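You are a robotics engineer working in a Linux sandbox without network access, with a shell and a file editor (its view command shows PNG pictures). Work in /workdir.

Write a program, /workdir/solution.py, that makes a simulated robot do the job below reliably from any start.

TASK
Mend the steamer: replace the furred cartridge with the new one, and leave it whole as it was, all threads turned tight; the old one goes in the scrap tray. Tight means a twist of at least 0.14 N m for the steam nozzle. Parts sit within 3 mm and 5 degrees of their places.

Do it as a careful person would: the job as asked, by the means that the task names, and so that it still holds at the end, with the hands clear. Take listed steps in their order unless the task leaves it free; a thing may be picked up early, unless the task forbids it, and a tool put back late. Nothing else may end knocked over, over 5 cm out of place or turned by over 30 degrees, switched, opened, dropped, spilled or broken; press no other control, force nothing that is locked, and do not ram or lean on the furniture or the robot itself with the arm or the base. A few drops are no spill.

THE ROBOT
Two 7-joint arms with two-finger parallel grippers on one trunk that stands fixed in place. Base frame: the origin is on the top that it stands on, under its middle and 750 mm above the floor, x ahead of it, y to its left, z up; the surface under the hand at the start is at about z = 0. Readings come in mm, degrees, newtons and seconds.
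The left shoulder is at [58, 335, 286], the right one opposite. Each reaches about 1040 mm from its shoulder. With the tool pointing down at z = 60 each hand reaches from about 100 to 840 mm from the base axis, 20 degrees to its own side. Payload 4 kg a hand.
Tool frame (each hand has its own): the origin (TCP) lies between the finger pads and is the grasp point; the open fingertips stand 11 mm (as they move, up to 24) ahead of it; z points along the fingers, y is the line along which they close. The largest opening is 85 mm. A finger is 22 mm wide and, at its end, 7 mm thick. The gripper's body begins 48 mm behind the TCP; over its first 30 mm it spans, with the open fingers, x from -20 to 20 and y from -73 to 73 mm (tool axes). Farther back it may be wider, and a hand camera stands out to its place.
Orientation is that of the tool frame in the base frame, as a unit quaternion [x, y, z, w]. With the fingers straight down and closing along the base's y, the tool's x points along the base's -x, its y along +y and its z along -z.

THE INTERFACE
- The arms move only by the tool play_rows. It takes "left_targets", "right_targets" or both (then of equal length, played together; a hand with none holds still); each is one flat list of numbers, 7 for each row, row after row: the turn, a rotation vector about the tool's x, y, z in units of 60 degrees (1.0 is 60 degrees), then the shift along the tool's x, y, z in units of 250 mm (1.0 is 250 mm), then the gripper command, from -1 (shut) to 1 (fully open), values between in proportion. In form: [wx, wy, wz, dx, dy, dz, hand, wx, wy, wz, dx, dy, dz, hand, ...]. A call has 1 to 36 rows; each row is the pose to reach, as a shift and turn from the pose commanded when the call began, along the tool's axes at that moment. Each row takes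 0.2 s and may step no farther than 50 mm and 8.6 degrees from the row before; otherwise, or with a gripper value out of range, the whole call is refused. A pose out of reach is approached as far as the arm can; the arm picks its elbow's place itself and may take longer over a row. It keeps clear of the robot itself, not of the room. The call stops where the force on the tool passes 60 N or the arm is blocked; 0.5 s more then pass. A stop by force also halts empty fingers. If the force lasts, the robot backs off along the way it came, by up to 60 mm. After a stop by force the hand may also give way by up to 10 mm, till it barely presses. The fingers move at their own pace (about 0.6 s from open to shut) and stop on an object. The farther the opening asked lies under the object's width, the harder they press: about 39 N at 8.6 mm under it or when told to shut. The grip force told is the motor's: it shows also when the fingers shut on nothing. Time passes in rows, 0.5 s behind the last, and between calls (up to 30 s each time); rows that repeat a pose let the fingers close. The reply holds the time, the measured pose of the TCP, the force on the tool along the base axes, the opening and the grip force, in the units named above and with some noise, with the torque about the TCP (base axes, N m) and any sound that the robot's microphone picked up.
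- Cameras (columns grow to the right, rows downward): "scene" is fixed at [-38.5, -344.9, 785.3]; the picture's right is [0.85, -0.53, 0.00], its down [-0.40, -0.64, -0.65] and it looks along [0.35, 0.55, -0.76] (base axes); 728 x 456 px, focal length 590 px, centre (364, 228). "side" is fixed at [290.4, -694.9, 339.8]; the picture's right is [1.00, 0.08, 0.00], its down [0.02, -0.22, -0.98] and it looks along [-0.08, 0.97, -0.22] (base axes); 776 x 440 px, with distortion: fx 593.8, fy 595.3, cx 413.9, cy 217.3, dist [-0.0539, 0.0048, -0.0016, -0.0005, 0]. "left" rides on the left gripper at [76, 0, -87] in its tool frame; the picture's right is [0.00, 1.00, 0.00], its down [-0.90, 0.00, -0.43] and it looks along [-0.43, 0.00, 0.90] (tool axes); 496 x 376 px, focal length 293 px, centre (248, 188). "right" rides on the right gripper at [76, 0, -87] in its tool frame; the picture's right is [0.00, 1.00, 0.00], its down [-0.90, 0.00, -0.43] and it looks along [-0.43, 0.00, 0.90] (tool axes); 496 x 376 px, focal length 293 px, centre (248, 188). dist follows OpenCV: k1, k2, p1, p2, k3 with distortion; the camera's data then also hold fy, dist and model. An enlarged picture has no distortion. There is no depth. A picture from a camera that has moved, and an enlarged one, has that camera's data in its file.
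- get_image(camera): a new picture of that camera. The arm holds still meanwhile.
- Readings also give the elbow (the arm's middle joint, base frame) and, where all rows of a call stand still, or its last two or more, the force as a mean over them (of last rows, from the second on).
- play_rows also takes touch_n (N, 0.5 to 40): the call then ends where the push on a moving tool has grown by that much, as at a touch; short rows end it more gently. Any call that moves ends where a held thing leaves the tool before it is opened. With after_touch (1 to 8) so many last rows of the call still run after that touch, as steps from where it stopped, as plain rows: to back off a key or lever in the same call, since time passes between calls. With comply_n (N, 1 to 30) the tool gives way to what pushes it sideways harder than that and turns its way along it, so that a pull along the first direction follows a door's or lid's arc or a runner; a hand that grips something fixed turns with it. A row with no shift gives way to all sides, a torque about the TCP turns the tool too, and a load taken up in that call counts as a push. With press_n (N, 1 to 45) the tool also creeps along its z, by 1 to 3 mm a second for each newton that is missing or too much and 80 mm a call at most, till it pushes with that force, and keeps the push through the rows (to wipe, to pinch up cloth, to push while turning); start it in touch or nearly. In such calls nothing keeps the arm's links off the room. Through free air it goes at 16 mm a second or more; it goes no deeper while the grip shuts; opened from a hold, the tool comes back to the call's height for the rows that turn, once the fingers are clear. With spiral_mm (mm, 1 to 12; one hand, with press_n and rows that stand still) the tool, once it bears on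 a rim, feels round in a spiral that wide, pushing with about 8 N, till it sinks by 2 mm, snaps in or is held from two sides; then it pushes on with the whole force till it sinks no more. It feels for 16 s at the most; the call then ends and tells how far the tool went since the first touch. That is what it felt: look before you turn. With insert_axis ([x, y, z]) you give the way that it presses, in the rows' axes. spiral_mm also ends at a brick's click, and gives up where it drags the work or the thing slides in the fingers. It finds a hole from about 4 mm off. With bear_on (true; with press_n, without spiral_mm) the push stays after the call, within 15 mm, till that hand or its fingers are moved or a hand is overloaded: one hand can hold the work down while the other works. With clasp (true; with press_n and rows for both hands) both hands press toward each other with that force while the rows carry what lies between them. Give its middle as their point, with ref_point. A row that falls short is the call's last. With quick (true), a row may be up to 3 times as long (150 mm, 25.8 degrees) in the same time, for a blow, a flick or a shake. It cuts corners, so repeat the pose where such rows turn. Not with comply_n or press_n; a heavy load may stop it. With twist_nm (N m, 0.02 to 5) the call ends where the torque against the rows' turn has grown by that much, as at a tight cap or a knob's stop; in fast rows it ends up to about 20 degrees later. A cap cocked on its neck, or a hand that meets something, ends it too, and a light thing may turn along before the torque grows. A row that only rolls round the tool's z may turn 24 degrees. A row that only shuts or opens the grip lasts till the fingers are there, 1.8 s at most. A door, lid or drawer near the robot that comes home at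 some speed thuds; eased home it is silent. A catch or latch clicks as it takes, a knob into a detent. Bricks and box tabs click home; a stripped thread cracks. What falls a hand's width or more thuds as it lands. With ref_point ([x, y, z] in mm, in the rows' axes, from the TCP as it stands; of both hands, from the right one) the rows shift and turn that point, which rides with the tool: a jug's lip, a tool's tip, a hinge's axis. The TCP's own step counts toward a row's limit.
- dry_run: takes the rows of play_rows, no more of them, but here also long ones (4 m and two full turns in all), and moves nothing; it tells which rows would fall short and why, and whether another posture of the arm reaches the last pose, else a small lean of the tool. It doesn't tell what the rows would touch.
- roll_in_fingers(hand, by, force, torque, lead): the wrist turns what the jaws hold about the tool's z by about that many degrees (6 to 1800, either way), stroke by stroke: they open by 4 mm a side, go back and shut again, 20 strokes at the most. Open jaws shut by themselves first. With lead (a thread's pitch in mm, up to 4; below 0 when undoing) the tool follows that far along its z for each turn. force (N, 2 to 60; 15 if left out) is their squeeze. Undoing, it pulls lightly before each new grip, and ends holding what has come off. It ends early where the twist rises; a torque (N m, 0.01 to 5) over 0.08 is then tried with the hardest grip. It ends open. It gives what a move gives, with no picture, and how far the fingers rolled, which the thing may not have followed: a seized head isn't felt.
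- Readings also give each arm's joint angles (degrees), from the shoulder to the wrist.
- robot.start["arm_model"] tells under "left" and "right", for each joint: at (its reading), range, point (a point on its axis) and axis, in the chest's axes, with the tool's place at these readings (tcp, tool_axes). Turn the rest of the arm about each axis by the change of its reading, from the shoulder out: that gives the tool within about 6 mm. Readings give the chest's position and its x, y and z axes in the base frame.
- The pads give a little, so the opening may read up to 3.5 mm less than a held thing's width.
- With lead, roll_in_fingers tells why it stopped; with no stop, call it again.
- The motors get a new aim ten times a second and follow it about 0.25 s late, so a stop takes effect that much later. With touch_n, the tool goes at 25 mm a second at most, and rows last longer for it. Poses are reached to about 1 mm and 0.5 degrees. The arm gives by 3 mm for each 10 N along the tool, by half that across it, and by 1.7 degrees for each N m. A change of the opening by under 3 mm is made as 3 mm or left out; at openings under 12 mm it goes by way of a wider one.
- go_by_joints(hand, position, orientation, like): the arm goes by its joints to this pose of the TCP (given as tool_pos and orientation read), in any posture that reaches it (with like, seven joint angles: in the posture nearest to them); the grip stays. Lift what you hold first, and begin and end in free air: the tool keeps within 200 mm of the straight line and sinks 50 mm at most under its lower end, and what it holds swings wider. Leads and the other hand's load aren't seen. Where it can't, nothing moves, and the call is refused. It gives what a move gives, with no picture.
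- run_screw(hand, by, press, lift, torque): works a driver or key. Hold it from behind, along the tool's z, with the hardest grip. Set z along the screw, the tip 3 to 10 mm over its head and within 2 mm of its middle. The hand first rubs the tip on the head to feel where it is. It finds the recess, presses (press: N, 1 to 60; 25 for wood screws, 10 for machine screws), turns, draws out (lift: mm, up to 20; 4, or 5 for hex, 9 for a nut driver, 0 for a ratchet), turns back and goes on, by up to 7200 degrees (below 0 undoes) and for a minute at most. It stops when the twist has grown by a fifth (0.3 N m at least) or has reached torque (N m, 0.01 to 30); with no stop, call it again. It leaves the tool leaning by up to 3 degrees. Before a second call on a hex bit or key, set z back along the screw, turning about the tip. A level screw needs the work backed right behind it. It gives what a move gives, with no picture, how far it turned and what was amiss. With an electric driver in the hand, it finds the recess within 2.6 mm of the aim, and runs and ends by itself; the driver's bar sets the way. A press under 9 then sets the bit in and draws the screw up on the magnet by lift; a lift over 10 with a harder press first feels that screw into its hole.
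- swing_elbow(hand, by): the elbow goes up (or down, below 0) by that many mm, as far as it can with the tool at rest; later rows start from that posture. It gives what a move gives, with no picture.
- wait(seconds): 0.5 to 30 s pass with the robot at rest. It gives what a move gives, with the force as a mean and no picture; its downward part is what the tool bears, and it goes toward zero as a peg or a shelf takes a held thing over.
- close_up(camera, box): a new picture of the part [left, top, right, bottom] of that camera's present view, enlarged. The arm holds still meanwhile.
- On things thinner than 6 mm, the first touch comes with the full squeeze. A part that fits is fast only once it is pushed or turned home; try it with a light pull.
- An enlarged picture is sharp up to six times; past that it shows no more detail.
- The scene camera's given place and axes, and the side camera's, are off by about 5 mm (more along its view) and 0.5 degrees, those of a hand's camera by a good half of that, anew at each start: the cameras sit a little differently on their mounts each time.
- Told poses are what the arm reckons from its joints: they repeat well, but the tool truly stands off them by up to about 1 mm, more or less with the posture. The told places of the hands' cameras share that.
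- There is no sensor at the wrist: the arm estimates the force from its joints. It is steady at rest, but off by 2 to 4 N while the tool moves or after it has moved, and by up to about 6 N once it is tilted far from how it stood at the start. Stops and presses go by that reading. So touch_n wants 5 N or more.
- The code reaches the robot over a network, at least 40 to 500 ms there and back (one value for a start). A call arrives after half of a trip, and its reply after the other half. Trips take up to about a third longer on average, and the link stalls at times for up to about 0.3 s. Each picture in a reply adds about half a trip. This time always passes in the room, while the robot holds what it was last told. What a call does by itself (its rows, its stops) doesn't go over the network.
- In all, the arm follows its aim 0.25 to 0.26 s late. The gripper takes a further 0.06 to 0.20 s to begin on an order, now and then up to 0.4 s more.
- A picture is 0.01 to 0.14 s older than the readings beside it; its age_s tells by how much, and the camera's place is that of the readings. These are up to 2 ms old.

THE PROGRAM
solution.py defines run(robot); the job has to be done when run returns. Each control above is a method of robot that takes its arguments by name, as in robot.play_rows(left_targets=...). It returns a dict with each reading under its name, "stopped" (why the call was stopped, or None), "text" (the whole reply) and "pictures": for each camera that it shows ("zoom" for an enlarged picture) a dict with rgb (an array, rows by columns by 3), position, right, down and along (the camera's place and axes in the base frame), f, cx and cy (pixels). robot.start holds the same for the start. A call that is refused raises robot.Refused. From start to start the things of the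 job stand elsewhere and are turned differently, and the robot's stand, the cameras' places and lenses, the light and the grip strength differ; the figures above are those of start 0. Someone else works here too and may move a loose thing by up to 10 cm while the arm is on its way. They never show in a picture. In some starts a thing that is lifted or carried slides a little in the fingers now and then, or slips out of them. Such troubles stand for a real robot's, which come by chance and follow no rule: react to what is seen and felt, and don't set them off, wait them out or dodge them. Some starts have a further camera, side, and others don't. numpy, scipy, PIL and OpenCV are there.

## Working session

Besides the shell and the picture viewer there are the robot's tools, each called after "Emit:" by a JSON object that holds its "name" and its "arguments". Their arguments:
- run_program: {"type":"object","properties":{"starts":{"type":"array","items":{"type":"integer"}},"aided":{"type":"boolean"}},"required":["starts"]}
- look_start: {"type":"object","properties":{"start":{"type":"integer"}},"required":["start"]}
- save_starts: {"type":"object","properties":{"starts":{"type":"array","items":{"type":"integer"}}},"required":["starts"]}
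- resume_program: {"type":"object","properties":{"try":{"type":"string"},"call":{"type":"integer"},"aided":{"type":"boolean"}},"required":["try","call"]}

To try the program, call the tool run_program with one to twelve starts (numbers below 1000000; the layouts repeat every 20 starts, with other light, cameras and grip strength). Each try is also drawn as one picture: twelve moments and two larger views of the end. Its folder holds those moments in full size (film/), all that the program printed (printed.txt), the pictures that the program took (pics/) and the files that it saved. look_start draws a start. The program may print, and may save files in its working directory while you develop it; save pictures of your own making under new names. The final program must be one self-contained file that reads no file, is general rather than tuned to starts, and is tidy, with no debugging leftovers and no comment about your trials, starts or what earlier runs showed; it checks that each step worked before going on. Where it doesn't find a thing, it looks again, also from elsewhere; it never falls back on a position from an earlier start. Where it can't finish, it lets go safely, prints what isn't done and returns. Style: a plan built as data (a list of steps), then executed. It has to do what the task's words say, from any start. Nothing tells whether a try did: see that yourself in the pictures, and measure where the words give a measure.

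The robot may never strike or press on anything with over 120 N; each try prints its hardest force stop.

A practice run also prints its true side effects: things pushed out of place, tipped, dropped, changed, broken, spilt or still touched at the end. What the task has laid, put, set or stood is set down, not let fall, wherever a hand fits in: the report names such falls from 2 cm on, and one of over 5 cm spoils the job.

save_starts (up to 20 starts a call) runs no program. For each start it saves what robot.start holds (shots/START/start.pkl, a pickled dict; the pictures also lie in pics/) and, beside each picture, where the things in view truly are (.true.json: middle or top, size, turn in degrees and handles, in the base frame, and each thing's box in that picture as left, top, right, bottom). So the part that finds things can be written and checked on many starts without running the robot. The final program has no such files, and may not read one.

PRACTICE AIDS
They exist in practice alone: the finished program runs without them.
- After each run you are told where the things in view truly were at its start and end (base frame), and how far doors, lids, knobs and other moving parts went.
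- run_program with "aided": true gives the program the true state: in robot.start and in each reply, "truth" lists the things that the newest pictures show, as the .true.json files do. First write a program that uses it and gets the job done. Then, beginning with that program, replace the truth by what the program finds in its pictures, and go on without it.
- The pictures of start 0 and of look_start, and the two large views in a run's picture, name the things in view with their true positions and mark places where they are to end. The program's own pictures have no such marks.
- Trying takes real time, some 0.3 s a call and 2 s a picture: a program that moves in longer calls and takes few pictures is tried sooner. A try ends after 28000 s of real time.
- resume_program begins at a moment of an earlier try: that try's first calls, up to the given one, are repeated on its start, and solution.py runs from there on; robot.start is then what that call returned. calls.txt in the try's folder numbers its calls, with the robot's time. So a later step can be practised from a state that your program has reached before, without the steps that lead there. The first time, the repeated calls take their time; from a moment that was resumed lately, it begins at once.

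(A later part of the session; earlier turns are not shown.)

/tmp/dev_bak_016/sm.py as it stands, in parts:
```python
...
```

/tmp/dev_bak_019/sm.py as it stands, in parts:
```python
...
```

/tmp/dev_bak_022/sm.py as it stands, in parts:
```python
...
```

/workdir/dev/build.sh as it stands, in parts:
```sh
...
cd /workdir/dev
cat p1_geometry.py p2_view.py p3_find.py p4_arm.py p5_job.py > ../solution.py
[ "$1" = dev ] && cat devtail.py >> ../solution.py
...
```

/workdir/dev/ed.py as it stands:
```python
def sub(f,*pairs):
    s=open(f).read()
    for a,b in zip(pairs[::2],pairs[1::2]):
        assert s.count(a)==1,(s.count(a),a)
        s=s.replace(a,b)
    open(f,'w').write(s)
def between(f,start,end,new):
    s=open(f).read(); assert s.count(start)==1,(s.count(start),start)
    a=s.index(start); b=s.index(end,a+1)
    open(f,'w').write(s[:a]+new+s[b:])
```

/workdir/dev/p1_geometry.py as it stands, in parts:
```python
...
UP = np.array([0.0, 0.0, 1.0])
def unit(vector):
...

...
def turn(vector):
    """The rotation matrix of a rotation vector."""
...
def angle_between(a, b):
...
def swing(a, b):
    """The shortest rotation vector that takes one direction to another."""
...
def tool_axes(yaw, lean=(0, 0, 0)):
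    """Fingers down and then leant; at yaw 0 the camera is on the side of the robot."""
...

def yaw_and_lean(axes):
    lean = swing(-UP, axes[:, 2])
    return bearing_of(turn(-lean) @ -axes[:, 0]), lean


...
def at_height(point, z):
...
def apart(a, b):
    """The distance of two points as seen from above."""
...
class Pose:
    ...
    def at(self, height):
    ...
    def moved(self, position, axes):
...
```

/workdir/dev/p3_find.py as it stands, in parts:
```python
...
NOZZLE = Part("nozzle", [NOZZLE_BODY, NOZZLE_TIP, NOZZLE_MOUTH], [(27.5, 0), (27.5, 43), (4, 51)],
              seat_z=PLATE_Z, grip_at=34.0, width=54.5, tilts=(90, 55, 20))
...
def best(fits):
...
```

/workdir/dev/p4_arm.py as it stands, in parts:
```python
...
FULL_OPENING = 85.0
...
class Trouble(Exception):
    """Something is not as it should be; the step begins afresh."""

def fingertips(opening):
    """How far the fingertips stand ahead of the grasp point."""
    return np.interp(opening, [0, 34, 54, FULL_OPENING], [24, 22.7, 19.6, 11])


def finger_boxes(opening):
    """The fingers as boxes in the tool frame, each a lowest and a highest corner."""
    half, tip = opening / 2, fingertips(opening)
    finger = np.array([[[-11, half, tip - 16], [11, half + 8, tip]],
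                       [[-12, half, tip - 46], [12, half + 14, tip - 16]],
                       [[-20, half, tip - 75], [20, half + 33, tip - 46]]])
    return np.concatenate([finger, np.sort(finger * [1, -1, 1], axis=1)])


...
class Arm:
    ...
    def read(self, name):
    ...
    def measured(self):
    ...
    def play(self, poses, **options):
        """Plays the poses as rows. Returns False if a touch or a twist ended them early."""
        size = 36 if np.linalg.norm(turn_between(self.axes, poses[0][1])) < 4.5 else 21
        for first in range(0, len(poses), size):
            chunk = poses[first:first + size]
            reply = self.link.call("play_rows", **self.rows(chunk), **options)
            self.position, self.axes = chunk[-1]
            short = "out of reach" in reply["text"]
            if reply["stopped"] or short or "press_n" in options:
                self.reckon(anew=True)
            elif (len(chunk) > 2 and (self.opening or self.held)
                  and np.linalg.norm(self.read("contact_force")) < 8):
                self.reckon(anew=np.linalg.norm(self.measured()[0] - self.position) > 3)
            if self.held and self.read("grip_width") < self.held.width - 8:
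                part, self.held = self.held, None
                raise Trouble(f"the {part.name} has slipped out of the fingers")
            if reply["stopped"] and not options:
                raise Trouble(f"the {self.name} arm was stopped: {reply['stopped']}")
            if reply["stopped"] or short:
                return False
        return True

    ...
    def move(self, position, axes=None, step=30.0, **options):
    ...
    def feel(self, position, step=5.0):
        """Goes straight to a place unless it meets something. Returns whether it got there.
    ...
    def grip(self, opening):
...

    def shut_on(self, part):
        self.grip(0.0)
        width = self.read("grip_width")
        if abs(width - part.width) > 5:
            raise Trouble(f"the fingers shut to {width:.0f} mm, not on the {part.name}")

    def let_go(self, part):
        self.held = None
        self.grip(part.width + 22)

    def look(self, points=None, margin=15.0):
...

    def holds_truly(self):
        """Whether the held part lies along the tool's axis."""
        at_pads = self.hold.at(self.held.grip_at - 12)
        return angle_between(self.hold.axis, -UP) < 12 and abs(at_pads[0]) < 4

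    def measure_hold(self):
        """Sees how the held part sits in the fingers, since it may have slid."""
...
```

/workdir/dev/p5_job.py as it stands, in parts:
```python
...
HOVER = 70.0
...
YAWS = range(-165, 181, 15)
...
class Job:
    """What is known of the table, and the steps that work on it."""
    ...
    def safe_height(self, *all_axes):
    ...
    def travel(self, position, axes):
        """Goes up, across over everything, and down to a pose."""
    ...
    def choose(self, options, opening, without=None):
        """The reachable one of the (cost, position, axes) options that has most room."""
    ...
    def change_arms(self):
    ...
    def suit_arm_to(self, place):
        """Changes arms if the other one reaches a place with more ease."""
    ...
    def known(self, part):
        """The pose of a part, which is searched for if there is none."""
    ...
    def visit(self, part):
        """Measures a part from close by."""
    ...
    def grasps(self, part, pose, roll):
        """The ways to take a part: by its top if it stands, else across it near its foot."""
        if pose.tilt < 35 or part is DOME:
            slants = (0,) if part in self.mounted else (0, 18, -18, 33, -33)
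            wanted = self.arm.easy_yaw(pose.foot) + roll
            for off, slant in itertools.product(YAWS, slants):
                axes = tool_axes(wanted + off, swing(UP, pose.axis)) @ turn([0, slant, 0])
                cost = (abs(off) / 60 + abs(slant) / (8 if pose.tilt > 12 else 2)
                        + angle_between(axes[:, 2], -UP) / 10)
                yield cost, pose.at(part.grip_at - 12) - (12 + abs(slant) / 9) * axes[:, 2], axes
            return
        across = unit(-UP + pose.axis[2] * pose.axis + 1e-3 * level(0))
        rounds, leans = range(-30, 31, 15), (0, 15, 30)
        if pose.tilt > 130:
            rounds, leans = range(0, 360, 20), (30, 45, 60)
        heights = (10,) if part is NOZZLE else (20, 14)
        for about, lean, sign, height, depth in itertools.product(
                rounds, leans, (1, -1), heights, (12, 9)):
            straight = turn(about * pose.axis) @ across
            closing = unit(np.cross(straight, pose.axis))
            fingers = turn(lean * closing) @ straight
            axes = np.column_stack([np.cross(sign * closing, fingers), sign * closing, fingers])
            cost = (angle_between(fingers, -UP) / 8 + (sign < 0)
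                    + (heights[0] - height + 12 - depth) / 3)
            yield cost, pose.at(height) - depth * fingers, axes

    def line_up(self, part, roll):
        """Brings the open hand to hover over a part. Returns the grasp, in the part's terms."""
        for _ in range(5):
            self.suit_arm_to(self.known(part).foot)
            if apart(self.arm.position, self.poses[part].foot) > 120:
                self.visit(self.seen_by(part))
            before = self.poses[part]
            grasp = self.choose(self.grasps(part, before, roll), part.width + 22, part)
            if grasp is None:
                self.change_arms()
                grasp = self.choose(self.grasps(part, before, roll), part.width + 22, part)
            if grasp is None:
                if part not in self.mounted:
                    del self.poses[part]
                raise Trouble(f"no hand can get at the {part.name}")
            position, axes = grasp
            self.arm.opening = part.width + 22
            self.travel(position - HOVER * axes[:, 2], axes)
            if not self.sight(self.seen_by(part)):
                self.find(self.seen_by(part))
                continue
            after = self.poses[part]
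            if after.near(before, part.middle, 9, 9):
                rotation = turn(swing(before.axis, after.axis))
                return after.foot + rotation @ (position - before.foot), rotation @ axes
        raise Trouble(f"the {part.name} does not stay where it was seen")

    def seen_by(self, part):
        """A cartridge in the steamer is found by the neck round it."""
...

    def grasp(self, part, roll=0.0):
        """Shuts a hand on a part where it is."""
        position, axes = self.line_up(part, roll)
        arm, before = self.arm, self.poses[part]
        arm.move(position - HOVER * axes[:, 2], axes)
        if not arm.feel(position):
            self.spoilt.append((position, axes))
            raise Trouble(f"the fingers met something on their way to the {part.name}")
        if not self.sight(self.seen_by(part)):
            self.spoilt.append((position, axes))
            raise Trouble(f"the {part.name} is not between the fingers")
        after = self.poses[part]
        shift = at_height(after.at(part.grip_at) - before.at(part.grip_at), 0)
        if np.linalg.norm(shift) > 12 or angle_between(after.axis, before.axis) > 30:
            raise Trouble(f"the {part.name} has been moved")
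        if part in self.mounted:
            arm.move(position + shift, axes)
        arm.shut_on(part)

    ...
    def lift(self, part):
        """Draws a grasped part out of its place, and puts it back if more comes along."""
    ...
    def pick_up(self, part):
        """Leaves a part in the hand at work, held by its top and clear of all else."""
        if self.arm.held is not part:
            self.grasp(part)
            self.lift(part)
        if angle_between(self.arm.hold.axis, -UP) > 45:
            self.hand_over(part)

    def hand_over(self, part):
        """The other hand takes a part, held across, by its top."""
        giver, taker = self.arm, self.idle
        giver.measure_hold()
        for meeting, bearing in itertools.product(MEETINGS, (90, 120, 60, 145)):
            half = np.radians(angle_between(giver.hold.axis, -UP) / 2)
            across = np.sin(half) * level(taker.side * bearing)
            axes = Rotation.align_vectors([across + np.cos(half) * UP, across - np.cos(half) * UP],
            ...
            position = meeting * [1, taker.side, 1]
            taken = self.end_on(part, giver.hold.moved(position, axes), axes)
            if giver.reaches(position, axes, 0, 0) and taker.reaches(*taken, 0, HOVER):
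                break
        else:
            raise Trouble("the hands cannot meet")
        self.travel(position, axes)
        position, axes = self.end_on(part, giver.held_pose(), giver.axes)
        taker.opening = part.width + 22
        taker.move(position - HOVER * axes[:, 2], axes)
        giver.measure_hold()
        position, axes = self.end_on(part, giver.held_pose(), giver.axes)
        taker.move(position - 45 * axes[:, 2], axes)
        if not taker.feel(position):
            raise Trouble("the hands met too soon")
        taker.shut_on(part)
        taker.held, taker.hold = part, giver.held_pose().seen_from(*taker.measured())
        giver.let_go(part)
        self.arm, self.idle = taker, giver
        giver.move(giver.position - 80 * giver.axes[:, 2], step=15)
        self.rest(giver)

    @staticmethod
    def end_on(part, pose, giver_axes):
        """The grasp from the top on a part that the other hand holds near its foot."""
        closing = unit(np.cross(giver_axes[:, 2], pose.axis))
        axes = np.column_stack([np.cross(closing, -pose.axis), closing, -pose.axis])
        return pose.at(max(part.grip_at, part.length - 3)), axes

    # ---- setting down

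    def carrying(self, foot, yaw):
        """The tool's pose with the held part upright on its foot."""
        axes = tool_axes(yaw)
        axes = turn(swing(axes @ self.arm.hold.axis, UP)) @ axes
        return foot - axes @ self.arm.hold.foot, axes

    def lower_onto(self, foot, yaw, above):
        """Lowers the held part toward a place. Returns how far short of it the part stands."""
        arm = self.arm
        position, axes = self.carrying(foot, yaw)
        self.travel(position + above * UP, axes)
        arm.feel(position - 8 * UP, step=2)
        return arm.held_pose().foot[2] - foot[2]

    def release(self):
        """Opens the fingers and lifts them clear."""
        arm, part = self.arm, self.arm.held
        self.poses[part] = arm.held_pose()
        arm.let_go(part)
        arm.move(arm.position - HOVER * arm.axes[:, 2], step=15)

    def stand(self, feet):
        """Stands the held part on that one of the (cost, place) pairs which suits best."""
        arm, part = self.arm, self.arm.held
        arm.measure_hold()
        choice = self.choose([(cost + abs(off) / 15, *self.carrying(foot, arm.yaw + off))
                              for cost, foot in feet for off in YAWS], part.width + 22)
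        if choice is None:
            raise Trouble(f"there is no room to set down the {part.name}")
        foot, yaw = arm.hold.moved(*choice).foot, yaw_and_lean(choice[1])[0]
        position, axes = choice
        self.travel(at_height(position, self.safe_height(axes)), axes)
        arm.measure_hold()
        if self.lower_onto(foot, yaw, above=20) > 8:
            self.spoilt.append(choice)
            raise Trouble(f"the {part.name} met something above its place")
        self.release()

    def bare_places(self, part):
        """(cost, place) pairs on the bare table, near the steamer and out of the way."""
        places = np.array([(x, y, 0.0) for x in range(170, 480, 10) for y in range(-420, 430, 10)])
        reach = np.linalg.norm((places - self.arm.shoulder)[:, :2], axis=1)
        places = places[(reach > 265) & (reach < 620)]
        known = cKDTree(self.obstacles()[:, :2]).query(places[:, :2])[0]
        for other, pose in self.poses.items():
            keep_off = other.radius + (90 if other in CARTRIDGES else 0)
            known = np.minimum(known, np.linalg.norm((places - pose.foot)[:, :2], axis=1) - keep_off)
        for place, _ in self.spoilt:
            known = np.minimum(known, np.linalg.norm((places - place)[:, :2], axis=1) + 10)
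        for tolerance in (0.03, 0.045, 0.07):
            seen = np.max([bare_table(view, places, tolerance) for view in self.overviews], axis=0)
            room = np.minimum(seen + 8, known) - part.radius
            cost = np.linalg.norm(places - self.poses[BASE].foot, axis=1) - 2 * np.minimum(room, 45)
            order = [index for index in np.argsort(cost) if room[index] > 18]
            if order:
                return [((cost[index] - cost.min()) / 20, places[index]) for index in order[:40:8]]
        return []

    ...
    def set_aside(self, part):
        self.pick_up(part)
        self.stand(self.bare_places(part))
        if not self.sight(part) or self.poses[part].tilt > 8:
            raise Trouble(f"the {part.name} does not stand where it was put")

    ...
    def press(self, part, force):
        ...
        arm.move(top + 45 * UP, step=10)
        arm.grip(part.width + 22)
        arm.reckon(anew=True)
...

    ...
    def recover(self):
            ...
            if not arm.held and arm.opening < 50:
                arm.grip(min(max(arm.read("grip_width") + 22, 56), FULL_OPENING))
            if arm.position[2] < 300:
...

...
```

```bash
cd /workdir/dev; python3 sm.py 027 | cut -c1-150 | grep -v slipped; for s in 2 5 7 15; do echo; awk '/INJECT/{n=5} n>0&&/SIGHT (old|new)[a-z ]* True|HOLD|PROUD/{print; n--}' ../runs/027_start$s/log.txt | sed 's/  */ /g; s/\[[^]]*\] \[[^]]*\] -> //' | cut -c1-170; done
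```

```text
027_start2 t 485.6 pull lat 3.8 tw 0.43 0.43 0.43 0.5 proud -0.1 yaw -38 -38   pop snap
     #134  INJECT old cartridge -60.0
     #136  INJECT did not fall
     #172  INJECT new cartridge -100.0
027_start5 t 499.6 pull lat 5.0 tw 0.36 0.46 0.75 0.91 proud -0.5 yaw -49 -49   pop snap
     #137  INJECT old cartridge -105.0
     #199  INJECT new cartridge -100.0
027_start7 t 585.4 pull lat 6.4 tw 0.09 0.22 0.22 0.75 proud -0.4 yaw -73 -73   pop snap
     #135  INJECT old cartridge -105.0
     #209  INJECT new cartridge -100.0
027_start15 t 535.3 pull lat 6.3 tw 0.28 0.27 0.41 0.73 proud 0.3 yaw -52 -52   pop snap
     #137  INJECT old cartridge -105.0
     #192  INJECT new cartridge -60.0
     #194  INJECT did not fall

 HOLD old cartridge 1 1.0 [ 0.23 0.63 68.49] [-0. 0. -1.] [337.79 194.58 160.31] tilt=0.4 TRUE c=[337.0, 194.0, 160.0] tilt=0 yaw=-34.0
 HOLD old cartridge 1 1.0 [ 0.05 0.5 68.77] [ 0. 0. -1.] [361.37 241.37 157.93] tilt=0.6 TRUE c=[360.0, 240.0, 157.0] tilt=0 yaw=-34.0
 SIGHT old cartridge True 1 0.96 0.96 [362.07 242.15 42.36] tilt=0.0 TRUE c=[361.0, 241.0, 39.0] tilt=0 yaw=-34.0
 SIGHT new cartridge True 1 0.93 0.93 [243.37 222.4 44.25] tilt=0.0 TRUE c=[243.0, 222.0, 43.0] tilt=0 yaw=-104.0
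 SIGHT new cartridge True 1 0.9 0.9 [243.32 221.96 43.63] tilt=0.0 TRUE c=[243.0, 222.0, 43.0] tilt=0 yaw=-104.0
 SIGHT new cartridge True 1 0.92 0.92 [261.9 -7.41 98.69] tilt=0.0 TRUE c=[261.0, -8.0, 97.0] tilt=0 yaw=-112.0
 PROUD -0.09999999999999432 TRUE c=[262.0, -7.0, 62.0] tilt=0 yaw=-112.0
 HOLD nozzle 1 1.0 [-0.08 0.36 34.19] [ 0.01 0. -1. ] [238.81 -45.91 172.81] tilt=0.3 TRUE c=[238.0, -47.0, 173.0] tilt=0 yaw=-55.0
 HOLD dome 1 0.97 [ 0.45 0.52 110.32] [ 0.01 -0. -1. ] [ 304.89 -166.67 201.18] tilt=0.2 TRUE c=[304.0, -167.0, 201.0] tilt=0 yaw=-40.0
 SIGHT old cartridge True 1 0.97 0.97 [362.32 241.56 42.44] tilt=0.0 TRUE c=[361.0, 241.0, 39.0] tilt=0 yaw=-34.0

 SIGHT old cartridge True 61 0.68 0.78 [274.72 -14.53 98.87] tilt=0.0 TRUE c=[275.0, -15.0, 100.0] tilt=0 yaw=-48.0
 HOLD old cartridge 1 1.0 [-0.18 -0.1 71.11] [ 0.01 0. -1. ] [334.74 243.61 157.99] tilt=0.2 TRUE c=[336.0, 243.0, 158.0] tilt=0 yaw=-35.0
 HOLD old cartridge 1 0.98 [-0.15 -0.34 70.83] [ 0. 0. -1.] [356.31 298.55 159.08] tilt=0.3 TRUE c=[358.0, 298.0, 159.0] tilt=0 yaw=-36.0
 SIGHT old cartridge True 1 0.83 0.83 [358.16 298.5 40.9 ] tilt=0.0 TRUE c=[358.0, 298.0, 39.0] tilt=0 yaw=-35.0
 SIGHT new cartridge True 1 1.0 1.0 [224.17 261.58 43.74] tilt=0.0 TRUE c=[226.0, 261.0, 43.0] tilt=0 yaw=-95.0
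 SIGHT new cartridge True 1 0.93 0.93 [274.64 -15.39 98.33] tilt=0.0 TRUE c=[276.0, -14.0, 98.0] tilt=1 yaw=-116.0
 PROUD -0.5 TRUE c=[276.0, -14.0, 62.0] tilt=0 yaw=-116.0
 HOLD nozzle 1 1.0 [ 0.3 -0.06 33.7 ] [ 0. -0. -1.] [249.4 -52.28 172.7 ] tilt=0.0 TRUE c=[250.0, -53.0, 173.0] tilt=0 yaw=-69.0
 HOLD dome 1 0.96 [ 0.56 0.87 110.04] [-0. 0. -1.] [ 325.82 -171.55 200.77] tilt=0.4 TRUE c=[326.0, -172.0, 201.0] tilt=0 yaw=-49.0
 SIGHT old cartridge True 1 0.94 0.94 [357.83 298.72 40.22] tilt=0.0 TRUE c=[358.0, 298.0, 39.0] tilt=0 yaw=-35.0

 SIGHT old cartridge True 53 0.7 0.72 [290.75 -58.26 90.96] tilt=45.4 TRUE c=[296.0, -56.0, 100.0] tilt=1 yaw=-71.0
 SIGHT old cartridge True 77 0.7 0.74 [295.59 -56.57 100.18] tilt=0.0 TRUE c=[296.0, -56.0, 100.0] tilt=1 yaw=-71.0
 HOLD old cartridge 2 0.85 [-0.68 -1.07 69.73] [ 0.01 0.04 -1. ] [324.52 277.33 159.75] tilt=2.4 TRUE c=[324.0, 278.0, 158.0] tilt=2 yaw=-25.0
 HOLD old cartridge 1 0.98 [-0.46 -1.65 70.03] [ 0. 0.04 -1. ] [377. 272.6 159.16] tilt=0.2 TRUE c=[376.0, 273.0, 158.0] tilt=1 yaw=-25.0
 SIGHT old cartridge True 1 0.88 0.88 [377.16 270.96 41.55] tilt=0.0 TRUE c=[377.0, 272.0, 39.0] tilt=0 yaw=-26.0
 SIGHT new cartridge True 1 0.93 0.93 [295.6 -56.81 96.34] tilt=0.0 TRUE c=[295.0, -56.0, 95.0] tilt=2 yaw=132.0
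 PROUD -0.4000000000000057 TRUE c=[296.0, -55.0, 62.0] tilt=0 yaw=132.0
 HOLD nozzle 1 1.0 [-0.52 0.24 34.83] [ 0. 0. -1.] [266.11 -92.3 169.97] tilt=0.2 TRUE c=[266.0, -91.0, 170.0] tilt=0 yaw=-106.0
 HOLD dome 1 0.98 [ -0.13 0.25 110.28] [ 0. 0. -1.] [ 144.11 -121.22 198.12] tilt=0.3 TRUE c=[145.0, -120.0, 198.0] tilt=0 yaw=-73.0
 SIGHT old cartridge True 1 0.9 0.9 [376.9 271.47 41.42] tilt=0.0 TRUE c=[377.0, 272.0, 39.0] tilt=0 yaw=-26.0

 SIGHT old cartridge True 53 0.69 0.7 [249.86 -18.9 93.06] tilt=0.0 TRUE c=[250.0, -19.0, 96.0] tilt=0 yaw=-57.0
 HOLD old cartridge 1 0.9 [-0.38 -0.13 66.77] [ 0.01 0. -1. ] [327.48 217.18 161.03] tilt=0.7 TRUE c=[327.0, 217.0, 161.0] tilt=1 yaw=-52.0
 HOLD old cartridge 1 1.0 [-0.41 -0.69 67.15] [ 0.01 0.01 -1. ] [349.77 266.7 157.75] tilt=0.3 TRUE c=[350.0, 267.0, 158.0] tilt=0 yaw=-52.0
 SIGHT old cartridge True 1 0.97 0.97 [350.47 266.79 40.28] tilt=0.0 TRUE c=[350.0, 267.0, 39.0] tilt=0 yaw=-52.0
 SIGHT new cartridge True 1 0.89 0.89 [169.88 238.05 34.37] tilt=0.0 TRUE c=[169.0, 238.0, 35.0] tilt=0 yaw=-91.0
 PROUD 0.29999999999999716 TRUE c=[250.0, -18.0, 63.0] tilt=2 yaw=-111.0
 HOLD nozzle 1 1.0 [-0.66 0.36 34.57] [ 0.01 -0. -1. ] [227.15 -59.32 155.93] tilt=0.6 TRUE c=[227.0, -59.0, 157.0] tilt=1 yaw=-67.0
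 HOLD dome 1 0.95 [ 0.57 -0.27 111.71] [-0.01 0. -1. ] [ 288.16 -179.55 177.19] tilt=0.4 TRUE c=[288.0, -179.0, 179.0] tilt=0 yaw=-53.0
 SIGHT old cartridge True 1 0.93 0.93 [350.49 267. 40.41] tilt=0.0 TRUE c=[350.0, 267.0, 39.0] tilt=0 yaw=-52.0
```

```bash
cd /workdir/dev; rm -rf /tmp/dev_bak_027; mkdir /tmp/dev_bak_027; cp p[1-5]_*.py /tmp/dev_bak_027/; cat > /tmp/e.py <<'E'
exec(open('ed.py').read())
sub('p4_arm.py','''def fingertips(opening):''','''class NoGrasp(Trouble):
    """No hand has the room or the reach to take a part in the way that was asked."""


def fingertips(opening):''',
'self.held.width - 8','self.held.width - 12',
'''    def shut_on(self, part):
        self.grip(0.0)
        width = self.read("grip_width")
        if abs(width - part.width) > 5:
            raise Trouble(f"the fingers shut to {width:.0f} mm, not on the {part.name}")

    def let_go(self, part):
        self.held = None
        self.grip(part.width + 22)
''','''    def shut_on(self, part, by_ends=False):
        self.grip(0.0)
        width = self.read("grip_width")
        if abs(width - (part.length - 2 if by_ends else part.width)) > 5:
            raise Trouble(f"the fingers shut to {width:.0f} mm, not on the {part.name}")

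    def let_go(self):
        self.held = None
        self.grip(opening_for(self.read("grip_width")))
''','''def finger_boxes(opening):''','''def opening_for(width):
    return min(width + 22, FULL_OPENING)


def finger_boxes(opening):''')
s=open('p5_job.py').read().replace('let_go(part)','let_go()'); open('p5_job.py','w').write(s)
between('p5_job.py','    def line_up(self','            self.travel(position - HOVER * axes[:, 2], axes)\n            if not self.sight','''    @staticmethod
    def end_grasps(part, pose):
        """The ways to take a lying part by its two ends."""
        if abs(pose.tilt - 90) < 25:
            for sign, about in itertools.product((1, -1), range(-30, 31, 15)):
                fingers = turn(about * pose.axis) @ unit(-UP + pose.axis[2] * pose.axis)
                axes = finger_axes(fingers, sign * pose.axis)
                yield abs(about) / 10, pose.at(part.length / 2) - 6 * fingers, axes

    def line_up(self, part, roll, by_ends):
        """Brings the open hand to hover over a part. Returns the pose in which to shut it."""
        opening = opening_for(part.length if by_ends else part.width)

        def best_grasp(pose):
            grasps = self.end_grasps(part, pose) if by_ends else self.grasps(part, pose, roll)
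            return self.choose(grasps, opening, part)

        for _ in range(5):
            self.suit_arm_to(self.known(part).foot)
            if apart(self.arm.position, self.poses[part].foot) > 120:
                self.visit(self.seen_by(part))
            before = self.poses[part]
            grasp = best_grasp(before)
            if grasp is None:
                self.change_arms()
                grasp = best_grasp(before)
            if grasp is None:
                if part not in self.mounted:
                    del self.poses[part]
                raise NoGrasp(f"no hand can get at the {part.name}")
            position, axes = grasp
            self.arm.opening = opening
''')
sub('p5_job.py','''    def grasp(self, part, roll=0.0):''','''    def grasp(self, part, roll=0.0, by_ends=False):''',
'self.line_up(part, roll)','self.line_up(part, roll, by_ends)',
'''            arm.move(position + shift, axes)
        arm.shut_on(part)''','''            arm.move(position + shift, axes)
        arm.shut_on(part, by_ends)''',
'''        if self.arm.held is not part:
            self.grasp(part)
            self.lift(part)
        if angle_between(self.arm.hold.axis, -UP) > 45:
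            self.hand_over(part)
''','''        if self.arm.held is not part:
            try:
                self.grasp(part)
            except NoGrasp:
                self.grasp(part, by_ends=True)
            self.lift(part)
        if self.arm.holds_by_ends():
            self.stand(self.bare_places(part, margin=25))
            self.grasp(part)
            self.lift(part)
        if angle_between(self.arm.hold.axis, -UP) > 45:
            self.hand_over(part)
''',
'''            axes = np.column_stack([np.cross(sign * closing, fingers), sign * closing, fingers])
''','',
'''            yield cost, pose.at(height) - depth * fingers, axes''','''            yield cost, pose.at(height) - depth * fingers, finger_axes(fingers, sign * closing)''',
'''        axes = np.column_stack([np.cross(closing, -pose.axis), closing, -pose.axis])
        return pose.at(max(part.grip_at, part.length - 3)), axes''','''        return pose.at(max(part.grip_at, part.length - 3)), finger_axes(-pose.axis, closing)''')
sub('p1_geometry.py','''def yaw_and_lean(''','''def finger_axes(fingers, closing):
    """The tool's axes with the fingers pointing, and closing, in these directions."""
    return np.column_stack([np.cross(closing, fingers), closing, fingers])


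def yaw_and_lean(''')
sub('p4_arm.py','''    def holds_truly(self):''','''    def holds_by_ends(self):
        return abs(self.hold.axis[1]) > 0.8

    def holds_truly(self):''')
between('p5_job.py','    def carrying(self','    def release(self','''    def carrying(self, place, yaw):
        """The tool's pose with the held part standing on a place, or lying if held by its ends."""
        arm, axes = self.arm, tool_axes(yaw)
        if arm.holds_by_ends():
            return place + arm.held.radius * UP - axes @ arm.hold.at(arm.held.middle), axes
        axes = turn(swing(axes @ arm.hold.axis, UP)) @ axes
        return place - axes @ arm.hold.foot, axes

    def lower_onto(self, place, yaw, above):
        """Lowers the held part toward a place. Returns how far short of it the part stops."""
        position, axes = self.carrying(place, yaw)
        self.travel(position + above * UP, axes)
        self.arm.feel(position - 8 * UP, step=2)
        return self.arm.measured()[0][2] - position[2]

''')
between('p5_job.py','    def stand(self','    def bare_places','''    def stand(self, places):
        """Sets the held part down on that one of the (cost, place) pairs which suits best."""
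        arm, part = self.arm, self.arm.held
        arm.measure_hold()
        choice = self.choose([(cost + abs(off) / 15, *self.carrying(place, arm.yaw + off))
                              for cost, place in places for off in YAWS],
                             opening_for(arm.read("grip_width")))
        if choice is None:
            raise Trouble(f"there is no room to set down the {part.name}")
        position, axes = choice
        place = at_height(arm.hold.moved(*choice).at(part.middle), places[0][1][2])
        self.travel(at_height(position, self.safe_height(axes)), axes)
        arm.measure_hold()
        if self.lower_onto(place, arm.yaw, above=20) > 8:
            self.spoilt.append(choice)
            raise Trouble(f"the {part.name} met something above its place")
        self.release()

''')
sub('p5_job.py','def bare_places(self, part):','def bare_places(self, part, margin=0.0):','known) - part.radius\n','known) - part.radius - margin\n')
s=open('p5_job.py').read()
s=s.replace('taker.opening = part.width + 22','taker.opening = opening_for(part.width)').replace('arm.grip(part.width + 22)','arm.grip(opening_for(part.width))').replace('arm.grip(min(max(arm.read("grip_width") + 22, 56), FULL_OPENING))','arm.grip(max(opening_for(arm.read("grip_width")), 56))')
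s=s.replace('self.stand(','self.set_down(').replace('def stand(','def set_down(')
open('p5_job.py','w').write(s)
E
python3 /tmp/e.py; grep -n "+ 22\|stand" p5_job.py p4_arm.py
cat > i5.py <<'E'
def _choose_drops(rng):
    return []
_grasps0 = Job.grasps
_deny = {}
def _grasps(self, part, pose, roll):
    if abs(pose.tilt - 90) < 25 and apart(_deny.setdefault(part, pose.foot), pose.foot) < 20:
        return []
    return _grasps0(self, part, pose, roll)
Job.grasps = _grasps
def _choose_drops(rng):
    return [(NOZZLE, "screw_on", 30.0)]
E
cat inj.py i5.py > x.py; ./build.sh dev x.py
```

```text
p5_job.py:257:        """The ways to take a part: by its top if it stands, else across it near its foot."""
p5_job.py:422:        """The tool's pose with the held part standing on a place, or lying if held by its ends."""
p5_job.py:500:            raise Trouble(f"the {part.name} does not stand where it was put")
p4_arm.py:23:    """How far the fingertips stand ahead of the grasp point."""
p4_arm.py:28:    return min(width + 22, FULL_OPENING)
1664 ../solution.py
```

Emit:
{"name": "run_program", "arguments": {"starts": [13,3,10,14], "aided": true}}

```text
start 13: the program ran to its end; ended at 544 s after 343 calls; force stops 0; side effects: none; picture: runs/028_start13/film.png
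truly, at the start (base frame, mm): cap steamer middle [216.0, -55.0, 36.0], turned -101.0 degrees; new cartridge middle [201.0, 205.0, 43.0], turned 21.0 degrees; steam dome middle [216.0, -55.0, 105.0], turned -101.0 degrees; scrap tray top [358.0, 294.0, 4.0], turned -95.0 degrees; cap steamer leaflet middle [550.0, 30.0, 133.0], turned -94.0 degrees; scrap tray middle [358.0, 294.0, 15.0], turned -95.0 degrees; cartridge board middle [234.0, 230.0, 12.0], turned -82.0 degrees; box lid middle [263.0, 508.0, 100.0], turned -88.0 degrees; spray bottle trigger middle [587.0, -451.0, 225.0], turned to -0.0 degrees (shut 0.0, open 20.0); baseball cap middle [294.0, 505.0, 74.0], its own corners [[165.0, 584.0, 38.0], [165.0, 441.0, 27.0], [373.0, 430.0, 60.0], [370.0, 566.0, 82.0]], 71% lying open; storage box middle [263.0, 508.0, 50.0], turned -88.0 degrees
truly, at the end (base frame, mm): cap steamer middle [216.0, -55.0, 36.0], turned -101.0 degrees; new cartridge middle [216.0, -55.0, 62.0], turned 7.0 degrees; steam dome middle [216.0, -55.0, 105.0], turned -101.0 degrees; furred cartridge middle [358.0, 294.0, 39.0], turned -97.0 degrees; scrap tray top [358.0, 294.0, 4.0], turned -95.0 degrees; box lid middle [263.0, 508.0, 100.0], turned -88.0 degrees; lid of the empty box middle [495.0, -665.0, 100.0], turned -92.0 degrees; baseball cap middle [294.0, 505.0, 74.0], its own corners [[165.0, 584.0, 38.0], [165.0, 441.0, 27.0], [373.0, 430.0, 60.0], [370.0, 566.0, 82.0]], 71% lying open; spray bottle trigger middle [587.0, -451.0, 225.0], turned to -0.0 degrees (shut 0.0, open 20.0); storage box middle [263.0, 508.0, 50.0], turned -88.0 degrees; lint roller roll middle [222.0, -607.0, 26.0], turned to 0.0 degrees (shut 0.0, open 360.0); baseball cap middle [272.0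, 514.0, 49.0], its own corners [[123.0, 580.0, 15.0], [133.0, 430.0, 13.0], [343.0, 438.0, 15.0], [400.0, 607.0, 62.0]], 68% lying open; lint roller middle [215.0, -658.0, 26.0], turned 82.0 degrees; empty storage box middle [495.0, -665.0, 50.0], turned -92.0 degrees; sponge middle [390.0, -485.0, 16.0]; cap brush middle [209.0, -428.0, 16.0], turned -62.0 degrees
truly, parts that move: spray bottle trigger turns from 0 (shut) to 20 (open) degrees: -0 at the start, -0 to -0 on the way, -0 at the end; lint roller roll turns from 0 (shut) to 360 (open) degrees: 0 at the start, 0 to 0 on the way, 0 at the end
screw the nozzle on tight: the nozzle has slipped out of the fingers
The steamer is mended.

start 3: the program ran to its end; ended at 1189 s after 605 calls; force stops 0; side effects: none; picture: runs/028_start3/film.png
truly, at the start (base frame, mm): cap steamer middle [257.0, -61.0, 36.0], turned -94.0 degrees; new cartridge middle [294.0, 150.0, 17.0], turned 85.0 degrees; steam dome middle [257.0, -61.0, 105.0], turned -94.0 degrees; scrap tray top [367.0, 302.0, 4.0], turned -78.0 degrees; scrap tray middle [367.0, 302.0, 15.0], turned -78.0 degrees; cap steamer leaflet middle [567.0, 41.0, 133.0], turned -93.0 degrees; box lid middle [263.0, 508.0, 100.0], turned -88.0 degrees; cartridge board middle [197.0, 181.0, 12.0], turned -97.0 degrees; baseball cap middle [294.0, 505.0, 74.0], its own corners [[165.0, 584.0, 38.0], [165.0, 441.0, 27.0], [373.0, 430.0, 60.0], [370.0, 566.0, 82.0]], 71% lying open; storage box middle [263.0, 508.0, 50.0], turned -88.0 degrees; spray bottle trigger middle [587.0, -451.0, 225.0], turned to -0.0 degrees (shut 0.0, open 20.0); baseball cap middle [272.0, 514.0, 49.0], its own corners [[123.0, 580.0, 15.0],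 [133.0, 430.0, 13.0], [343.0, 438.0, 15.0], [400.0, 607.0, 62.0]], 68% lying open
truly, at the end (base frame, mm): cap steamer middle [257.0, -61.0, 36.0], turned -94.0 degrees; new cartridge middle [257.0, -61.0, 63.0], turned 56.0 degrees; steam nozzle middle [232.0, -19.0, 88.0], turned -155.0 degrees; steam dome middle [400.0, -270.0, 53.0], turned -95.0 degrees; furred cartridge middle [368.0, 300.0, 39.0], turned -36.0 degrees; scrap tray top [367.0, 302.0, 4.0], turned -78.0 degrees; box lid middle [263.0, 508.0, 100.0], turned -88.0 degrees; lid of the empty box middle [495.0, -665.0, 100.0], turned -92.0 degrees; baseball cap middle [294.0, 505.0, 74.0], its own corners [[165.0, 584.0, 38.0], [165.0, 441.0, 27.0], [373.0, 430.0, 60.0], [370.0, 566.0, 82.0]], 71% lying open; spray bottle trigger middle [587.0, -451.0, 225.0], turned to -0.0 degrees (shut 0.0, open 20.0); storage box middle [263.0, 508.0, 50.0], turned -88.0 degrees; lint roller roll middle [222.0, -607.0, 26.0], turned to 0.0 degrees (shut 0.0, open 360.0); baseball cap middle [272.0, 514.0, 49.0], its own corners [[123.0, 580.0, 15.0], [133.0, 430.0, 13.0], [343.0, 438.0, 15.0], [400.0, 607.0, 62.0]], 68% lying open; lint roller middle [215.0, -658.0, 26.0], turned 82.0 degrees; empty storage box middle [495.0, -665.0, 50.0], turned -92.0 degrees; sponge middle [390.0, -485.0, 16.0]
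truly, parts that move: spray bottle trigger turns from 0 (shut) to 20 (open) degrees: -0 at the start, -0 to -0 on the way, -0 at the end; lint roller roll turns from 0 (shut) to 360 (open) degrees: 0 at the start, 0 to 0 on the way, 0 at the end
screw the nozzle on tight: the nozzle has slipped out of the fingers
screw the nozzle on tight: no hand can get at the nozzle
screw the nozzle on tight: no hand can get at the nozzle
screw the nozzle on tight: no hand can get at the nozzle
screw the nozzle on tight: no hand can get at the nozzle
screw the nozzle on tight: no hand can get at the nozzle
screw the nozzle on tight: no hand can get at the nozzle
screw the nozzle on tight: no hand can get at the nozzle
Not done: screw the nozzle on tight; press the dome on; see that the old cartridge is still in the tray; take the hands away

start 10: the program ran to its end; ended at 1230 s after 629 calls; force stops 0; side effects: none; picture: runs/028_start10/film.png
truly, at the start (base frame, mm): cap steamer middle [330.0, 21.0, 36.0], turned -100.0 degrees; new cartridge middle [121.0, 244.0, 17.0], turned 82.0 degrees; steam dome middle [330.0, 21.0, 105.0], turned -100.0 degrees; scrap tray top [341.0, 272.0, 4.0], turned -87.0 degrees; scrap tray middle [341.0, 272.0, 15.0], turned -87.0 degrees; cap steamer leaflet middle [563.0, 71.0, 133.0], turned -91.0 degrees; box lid middle [263.0, 508.0, 100.0], turned -88.0 degrees; cartridge board middle [216.0, 200.0, 12.0], turned -100.0 degrees; baseball cap middle [294.0, 505.0, 74.0], its own corners [[165.0, 584.0, 38.0], [165.0, 441.0, 27.0], [373.0, 430.0, 60.0], [370.0, 566.0, 82.0]], 71% lying open; storage box middle [263.0, 508.0, 50.0], turned -88.0 degrees; baseball cap middle [272.0, 514.0, 49.0], its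 own corners [[123.0, 580.0, 15.0], [133.0, 430.0, 13.0], [343.0, 438.0, 15.0], [400.0, 607.0, 62.0]], 68% lying open
truly, at the end (base frame, mm): cap steamer middle [330.0, 21.0, 36.0], turned -100.0 degrees; new cartridge middle [331.0, 21.0, 62.0], turned -108.0 degrees; steam nozzle middle [16.0, 80.0, 27.0], turned -142.0 degrees; steam dome middle [331.0, -231.0, 53.0], turned -100.0 degrees; furred cartridge middle [341.0, 272.0, 39.0], turned -88.0 degrees; scrap tray top [341.0, 272.0, 4.0], turned -87.0 degrees; box lid middle [263.0, 508.0, 100.0], turned -88.0 degrees; lid of the empty box middle [495.0, -665.0, 100.0], turned -92.0 degrees; baseball cap middle [294.0, 505.0, 74.0], its own corners [[165.0, 584.0, 38.0], [165.0, 441.0, 27.0], [373.0, 430.0, 60.0], [370.0, 566.0, 82.0]], 71% lying open; storage box middle [263.0, 508.0, 50.0], turned -88.0 degrees; lint roller roll middle [222.0, -607.0, 26.0], turned to 0.0 degrees (shut 0.0, open 360.0); baseball cap middle [272.0, 514.0, 49.0], its own corners [[123.0, 580.0, 15.0], [133.0, 430.0, 13.0], [343.0, 438.0, 15.0], [400.0, 607.0, 62.0]], 68% lying open; lint roller middle [215.0, -658.0, 26.0], turned 82.0 degrees; baseball cap middle [269.0, 514.0, 46.0], its own corners [[133.0, 586.0, 6.0], [139.0, 432.0, 6.0], [347.0, 453.0, 14.0], [348.0, 589.0, 16.0]], 70% lying open; empty storage box middle [495.0, -665.0, 50.0], turned -92.0 degrees; sponge middle [390.0, -485.0, 16.0]
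truly, parts that move: lint roller roll turns from 0 (shut) to 360 (open) degrees: 0 at the start, 0 to 0 on the way, 0 at the end
screw the nozzle on tight: the nozzle has slipped out of the fingers
screw the nozzle on tight: the nozzle is nowhere to be seen
screw the nozzle on tight: something is in the way of the right arm
screw the nozzle on tight: the nozzle is nowhere to be seen
screw the nozzle on tight: the fingers met something on their way to the nozzle
screw the nozzle on tight: the nozzle is nowhere to be seen
screw the nozzle on tight: the fingers met something on their way to the nozzle
screw the nozzle on tight: the nozzle is nowhere to be seen
Not done: screw the nozzle on tight; press the dome on; see that the old cartridge is still in the tray; take the hands away

start 14: the program ran to its end; ended at 765 s after 433 calls; force stops 0; side effects: none; picture: runs/028_start14/film.png
truly, at the start (base frame, mm): cap steamer middle [234.0, -9.0, 36.0], turned -103.0 degrees; new cartridge middle [188.0, 118.0, 17.0], turned -33.0 degrees; steam dome middle [234.0, -9.0, 105.0], turned -103.0 degrees; scrap tray top [356.0, 256.0, 4.0], turned -106.0 degrees; cap steamer leaflet middle [556.0, 34.0, 133.0], turned -84.0 degrees; box lid middle [263.0, 508.0, 100.0], turned -88.0 degrees; baseball cap middle [294.0, 505.0, 74.0], its own corners [[165.0, 584.0, 38.0], [165.0, 441.0, 27.0], [373.0, 430.0, 60.0], [370.0, 566.0, 82.0]], 71% lying open; scrap tray middle [356.0, 256.0, 15.0], turned -106.0 degrees; storage box middle [263.0, 508.0, 50.0], turned -88.0 degrees; baseball cap middle [272.0, 514.0, 49.0], its own corners [[123.0, 580.0, 15.0], [133.0, 430.0, 13.0], [343.0, 438.0, 15.0], [400.0, 607.0, 62.0]], 68% lying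 open; spray bottle trigger middle [587.0, -451.0, 225.0], turned to -0.0 degrees (shut 0.0, open 20.0); cartridge board middle [213.0, 212.0, 12.0], turned -117.0 degrees
truly, at the end (base frame, mm): cap steamer middle [234.0, -9.0, 36.0], turned -103.0 degrees; new cartridge middle [235.0, -10.0, 63.0], turned 13.0 degrees; steam dome middle [234.0, -9.0, 105.0], turned -103.0 degrees; furred cartridge middle [357.0, 256.0, 39.0], turned -102.0 degrees; scrap tray top [356.0, 256.0, 4.0], turned -106.0 degrees; box lid middle [263.0, 508.0, 100.0], turned -88.0 degrees; lid of the empty box middle [495.0, -665.0, 100.0], turned -92.0 degrees; baseball cap middle [294.0, 505.0, 74.0], its own corners [[165.0, 584.0, 38.0], [165.0, 441.0, 27.0], [373.0, 430.0, 60.0], [370.0, 566.0, 82.0]], 71% lying open; spray bottle trigger middle [587.0, -451.0, 225.0], turned to -0.0 degrees (shut 0.0, open 20.0); storage box middle [263.0, 508.0, 50.0], turned -88.0 degrees; lint roller roll middle [222.0, -607.0, 26.0], turned to 0.0 degrees (shut 0.0, open 360.0); baseball cap middle [272.0, 514.0, 49.0], its own corners [[123.0, 580.0, 15.0], [133.0, 430.0, 13.0], [343.0, 438.0, 15.0], [400.0, 607.0, 62.0]], 68% lying open; lint roller middle [215.0, -658.0, 26.0], turned 82.0 degrees; empty storage box middle [495.0, -665.0, 50.0], turned -92.0 degrees; sponge middle [390.0, -485.0, 16.0]; cap brush middle [209.0, -428.0, 16.0], turned -62.0 degrees
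truly, parts that move: spray bottle trigger turns from 0 (shut) to 20 (open) degrees: -0 at the start, -0 to -0 on the way, -0 at the end; lint roller roll turns from 0 (shut) to 360 (open) degrees: 0 at the start, 0 to 0 on the way, 0 at the end
screw the nozzle on tight: the nozzle has slipped out of the fingers
The steamer is mended.
```

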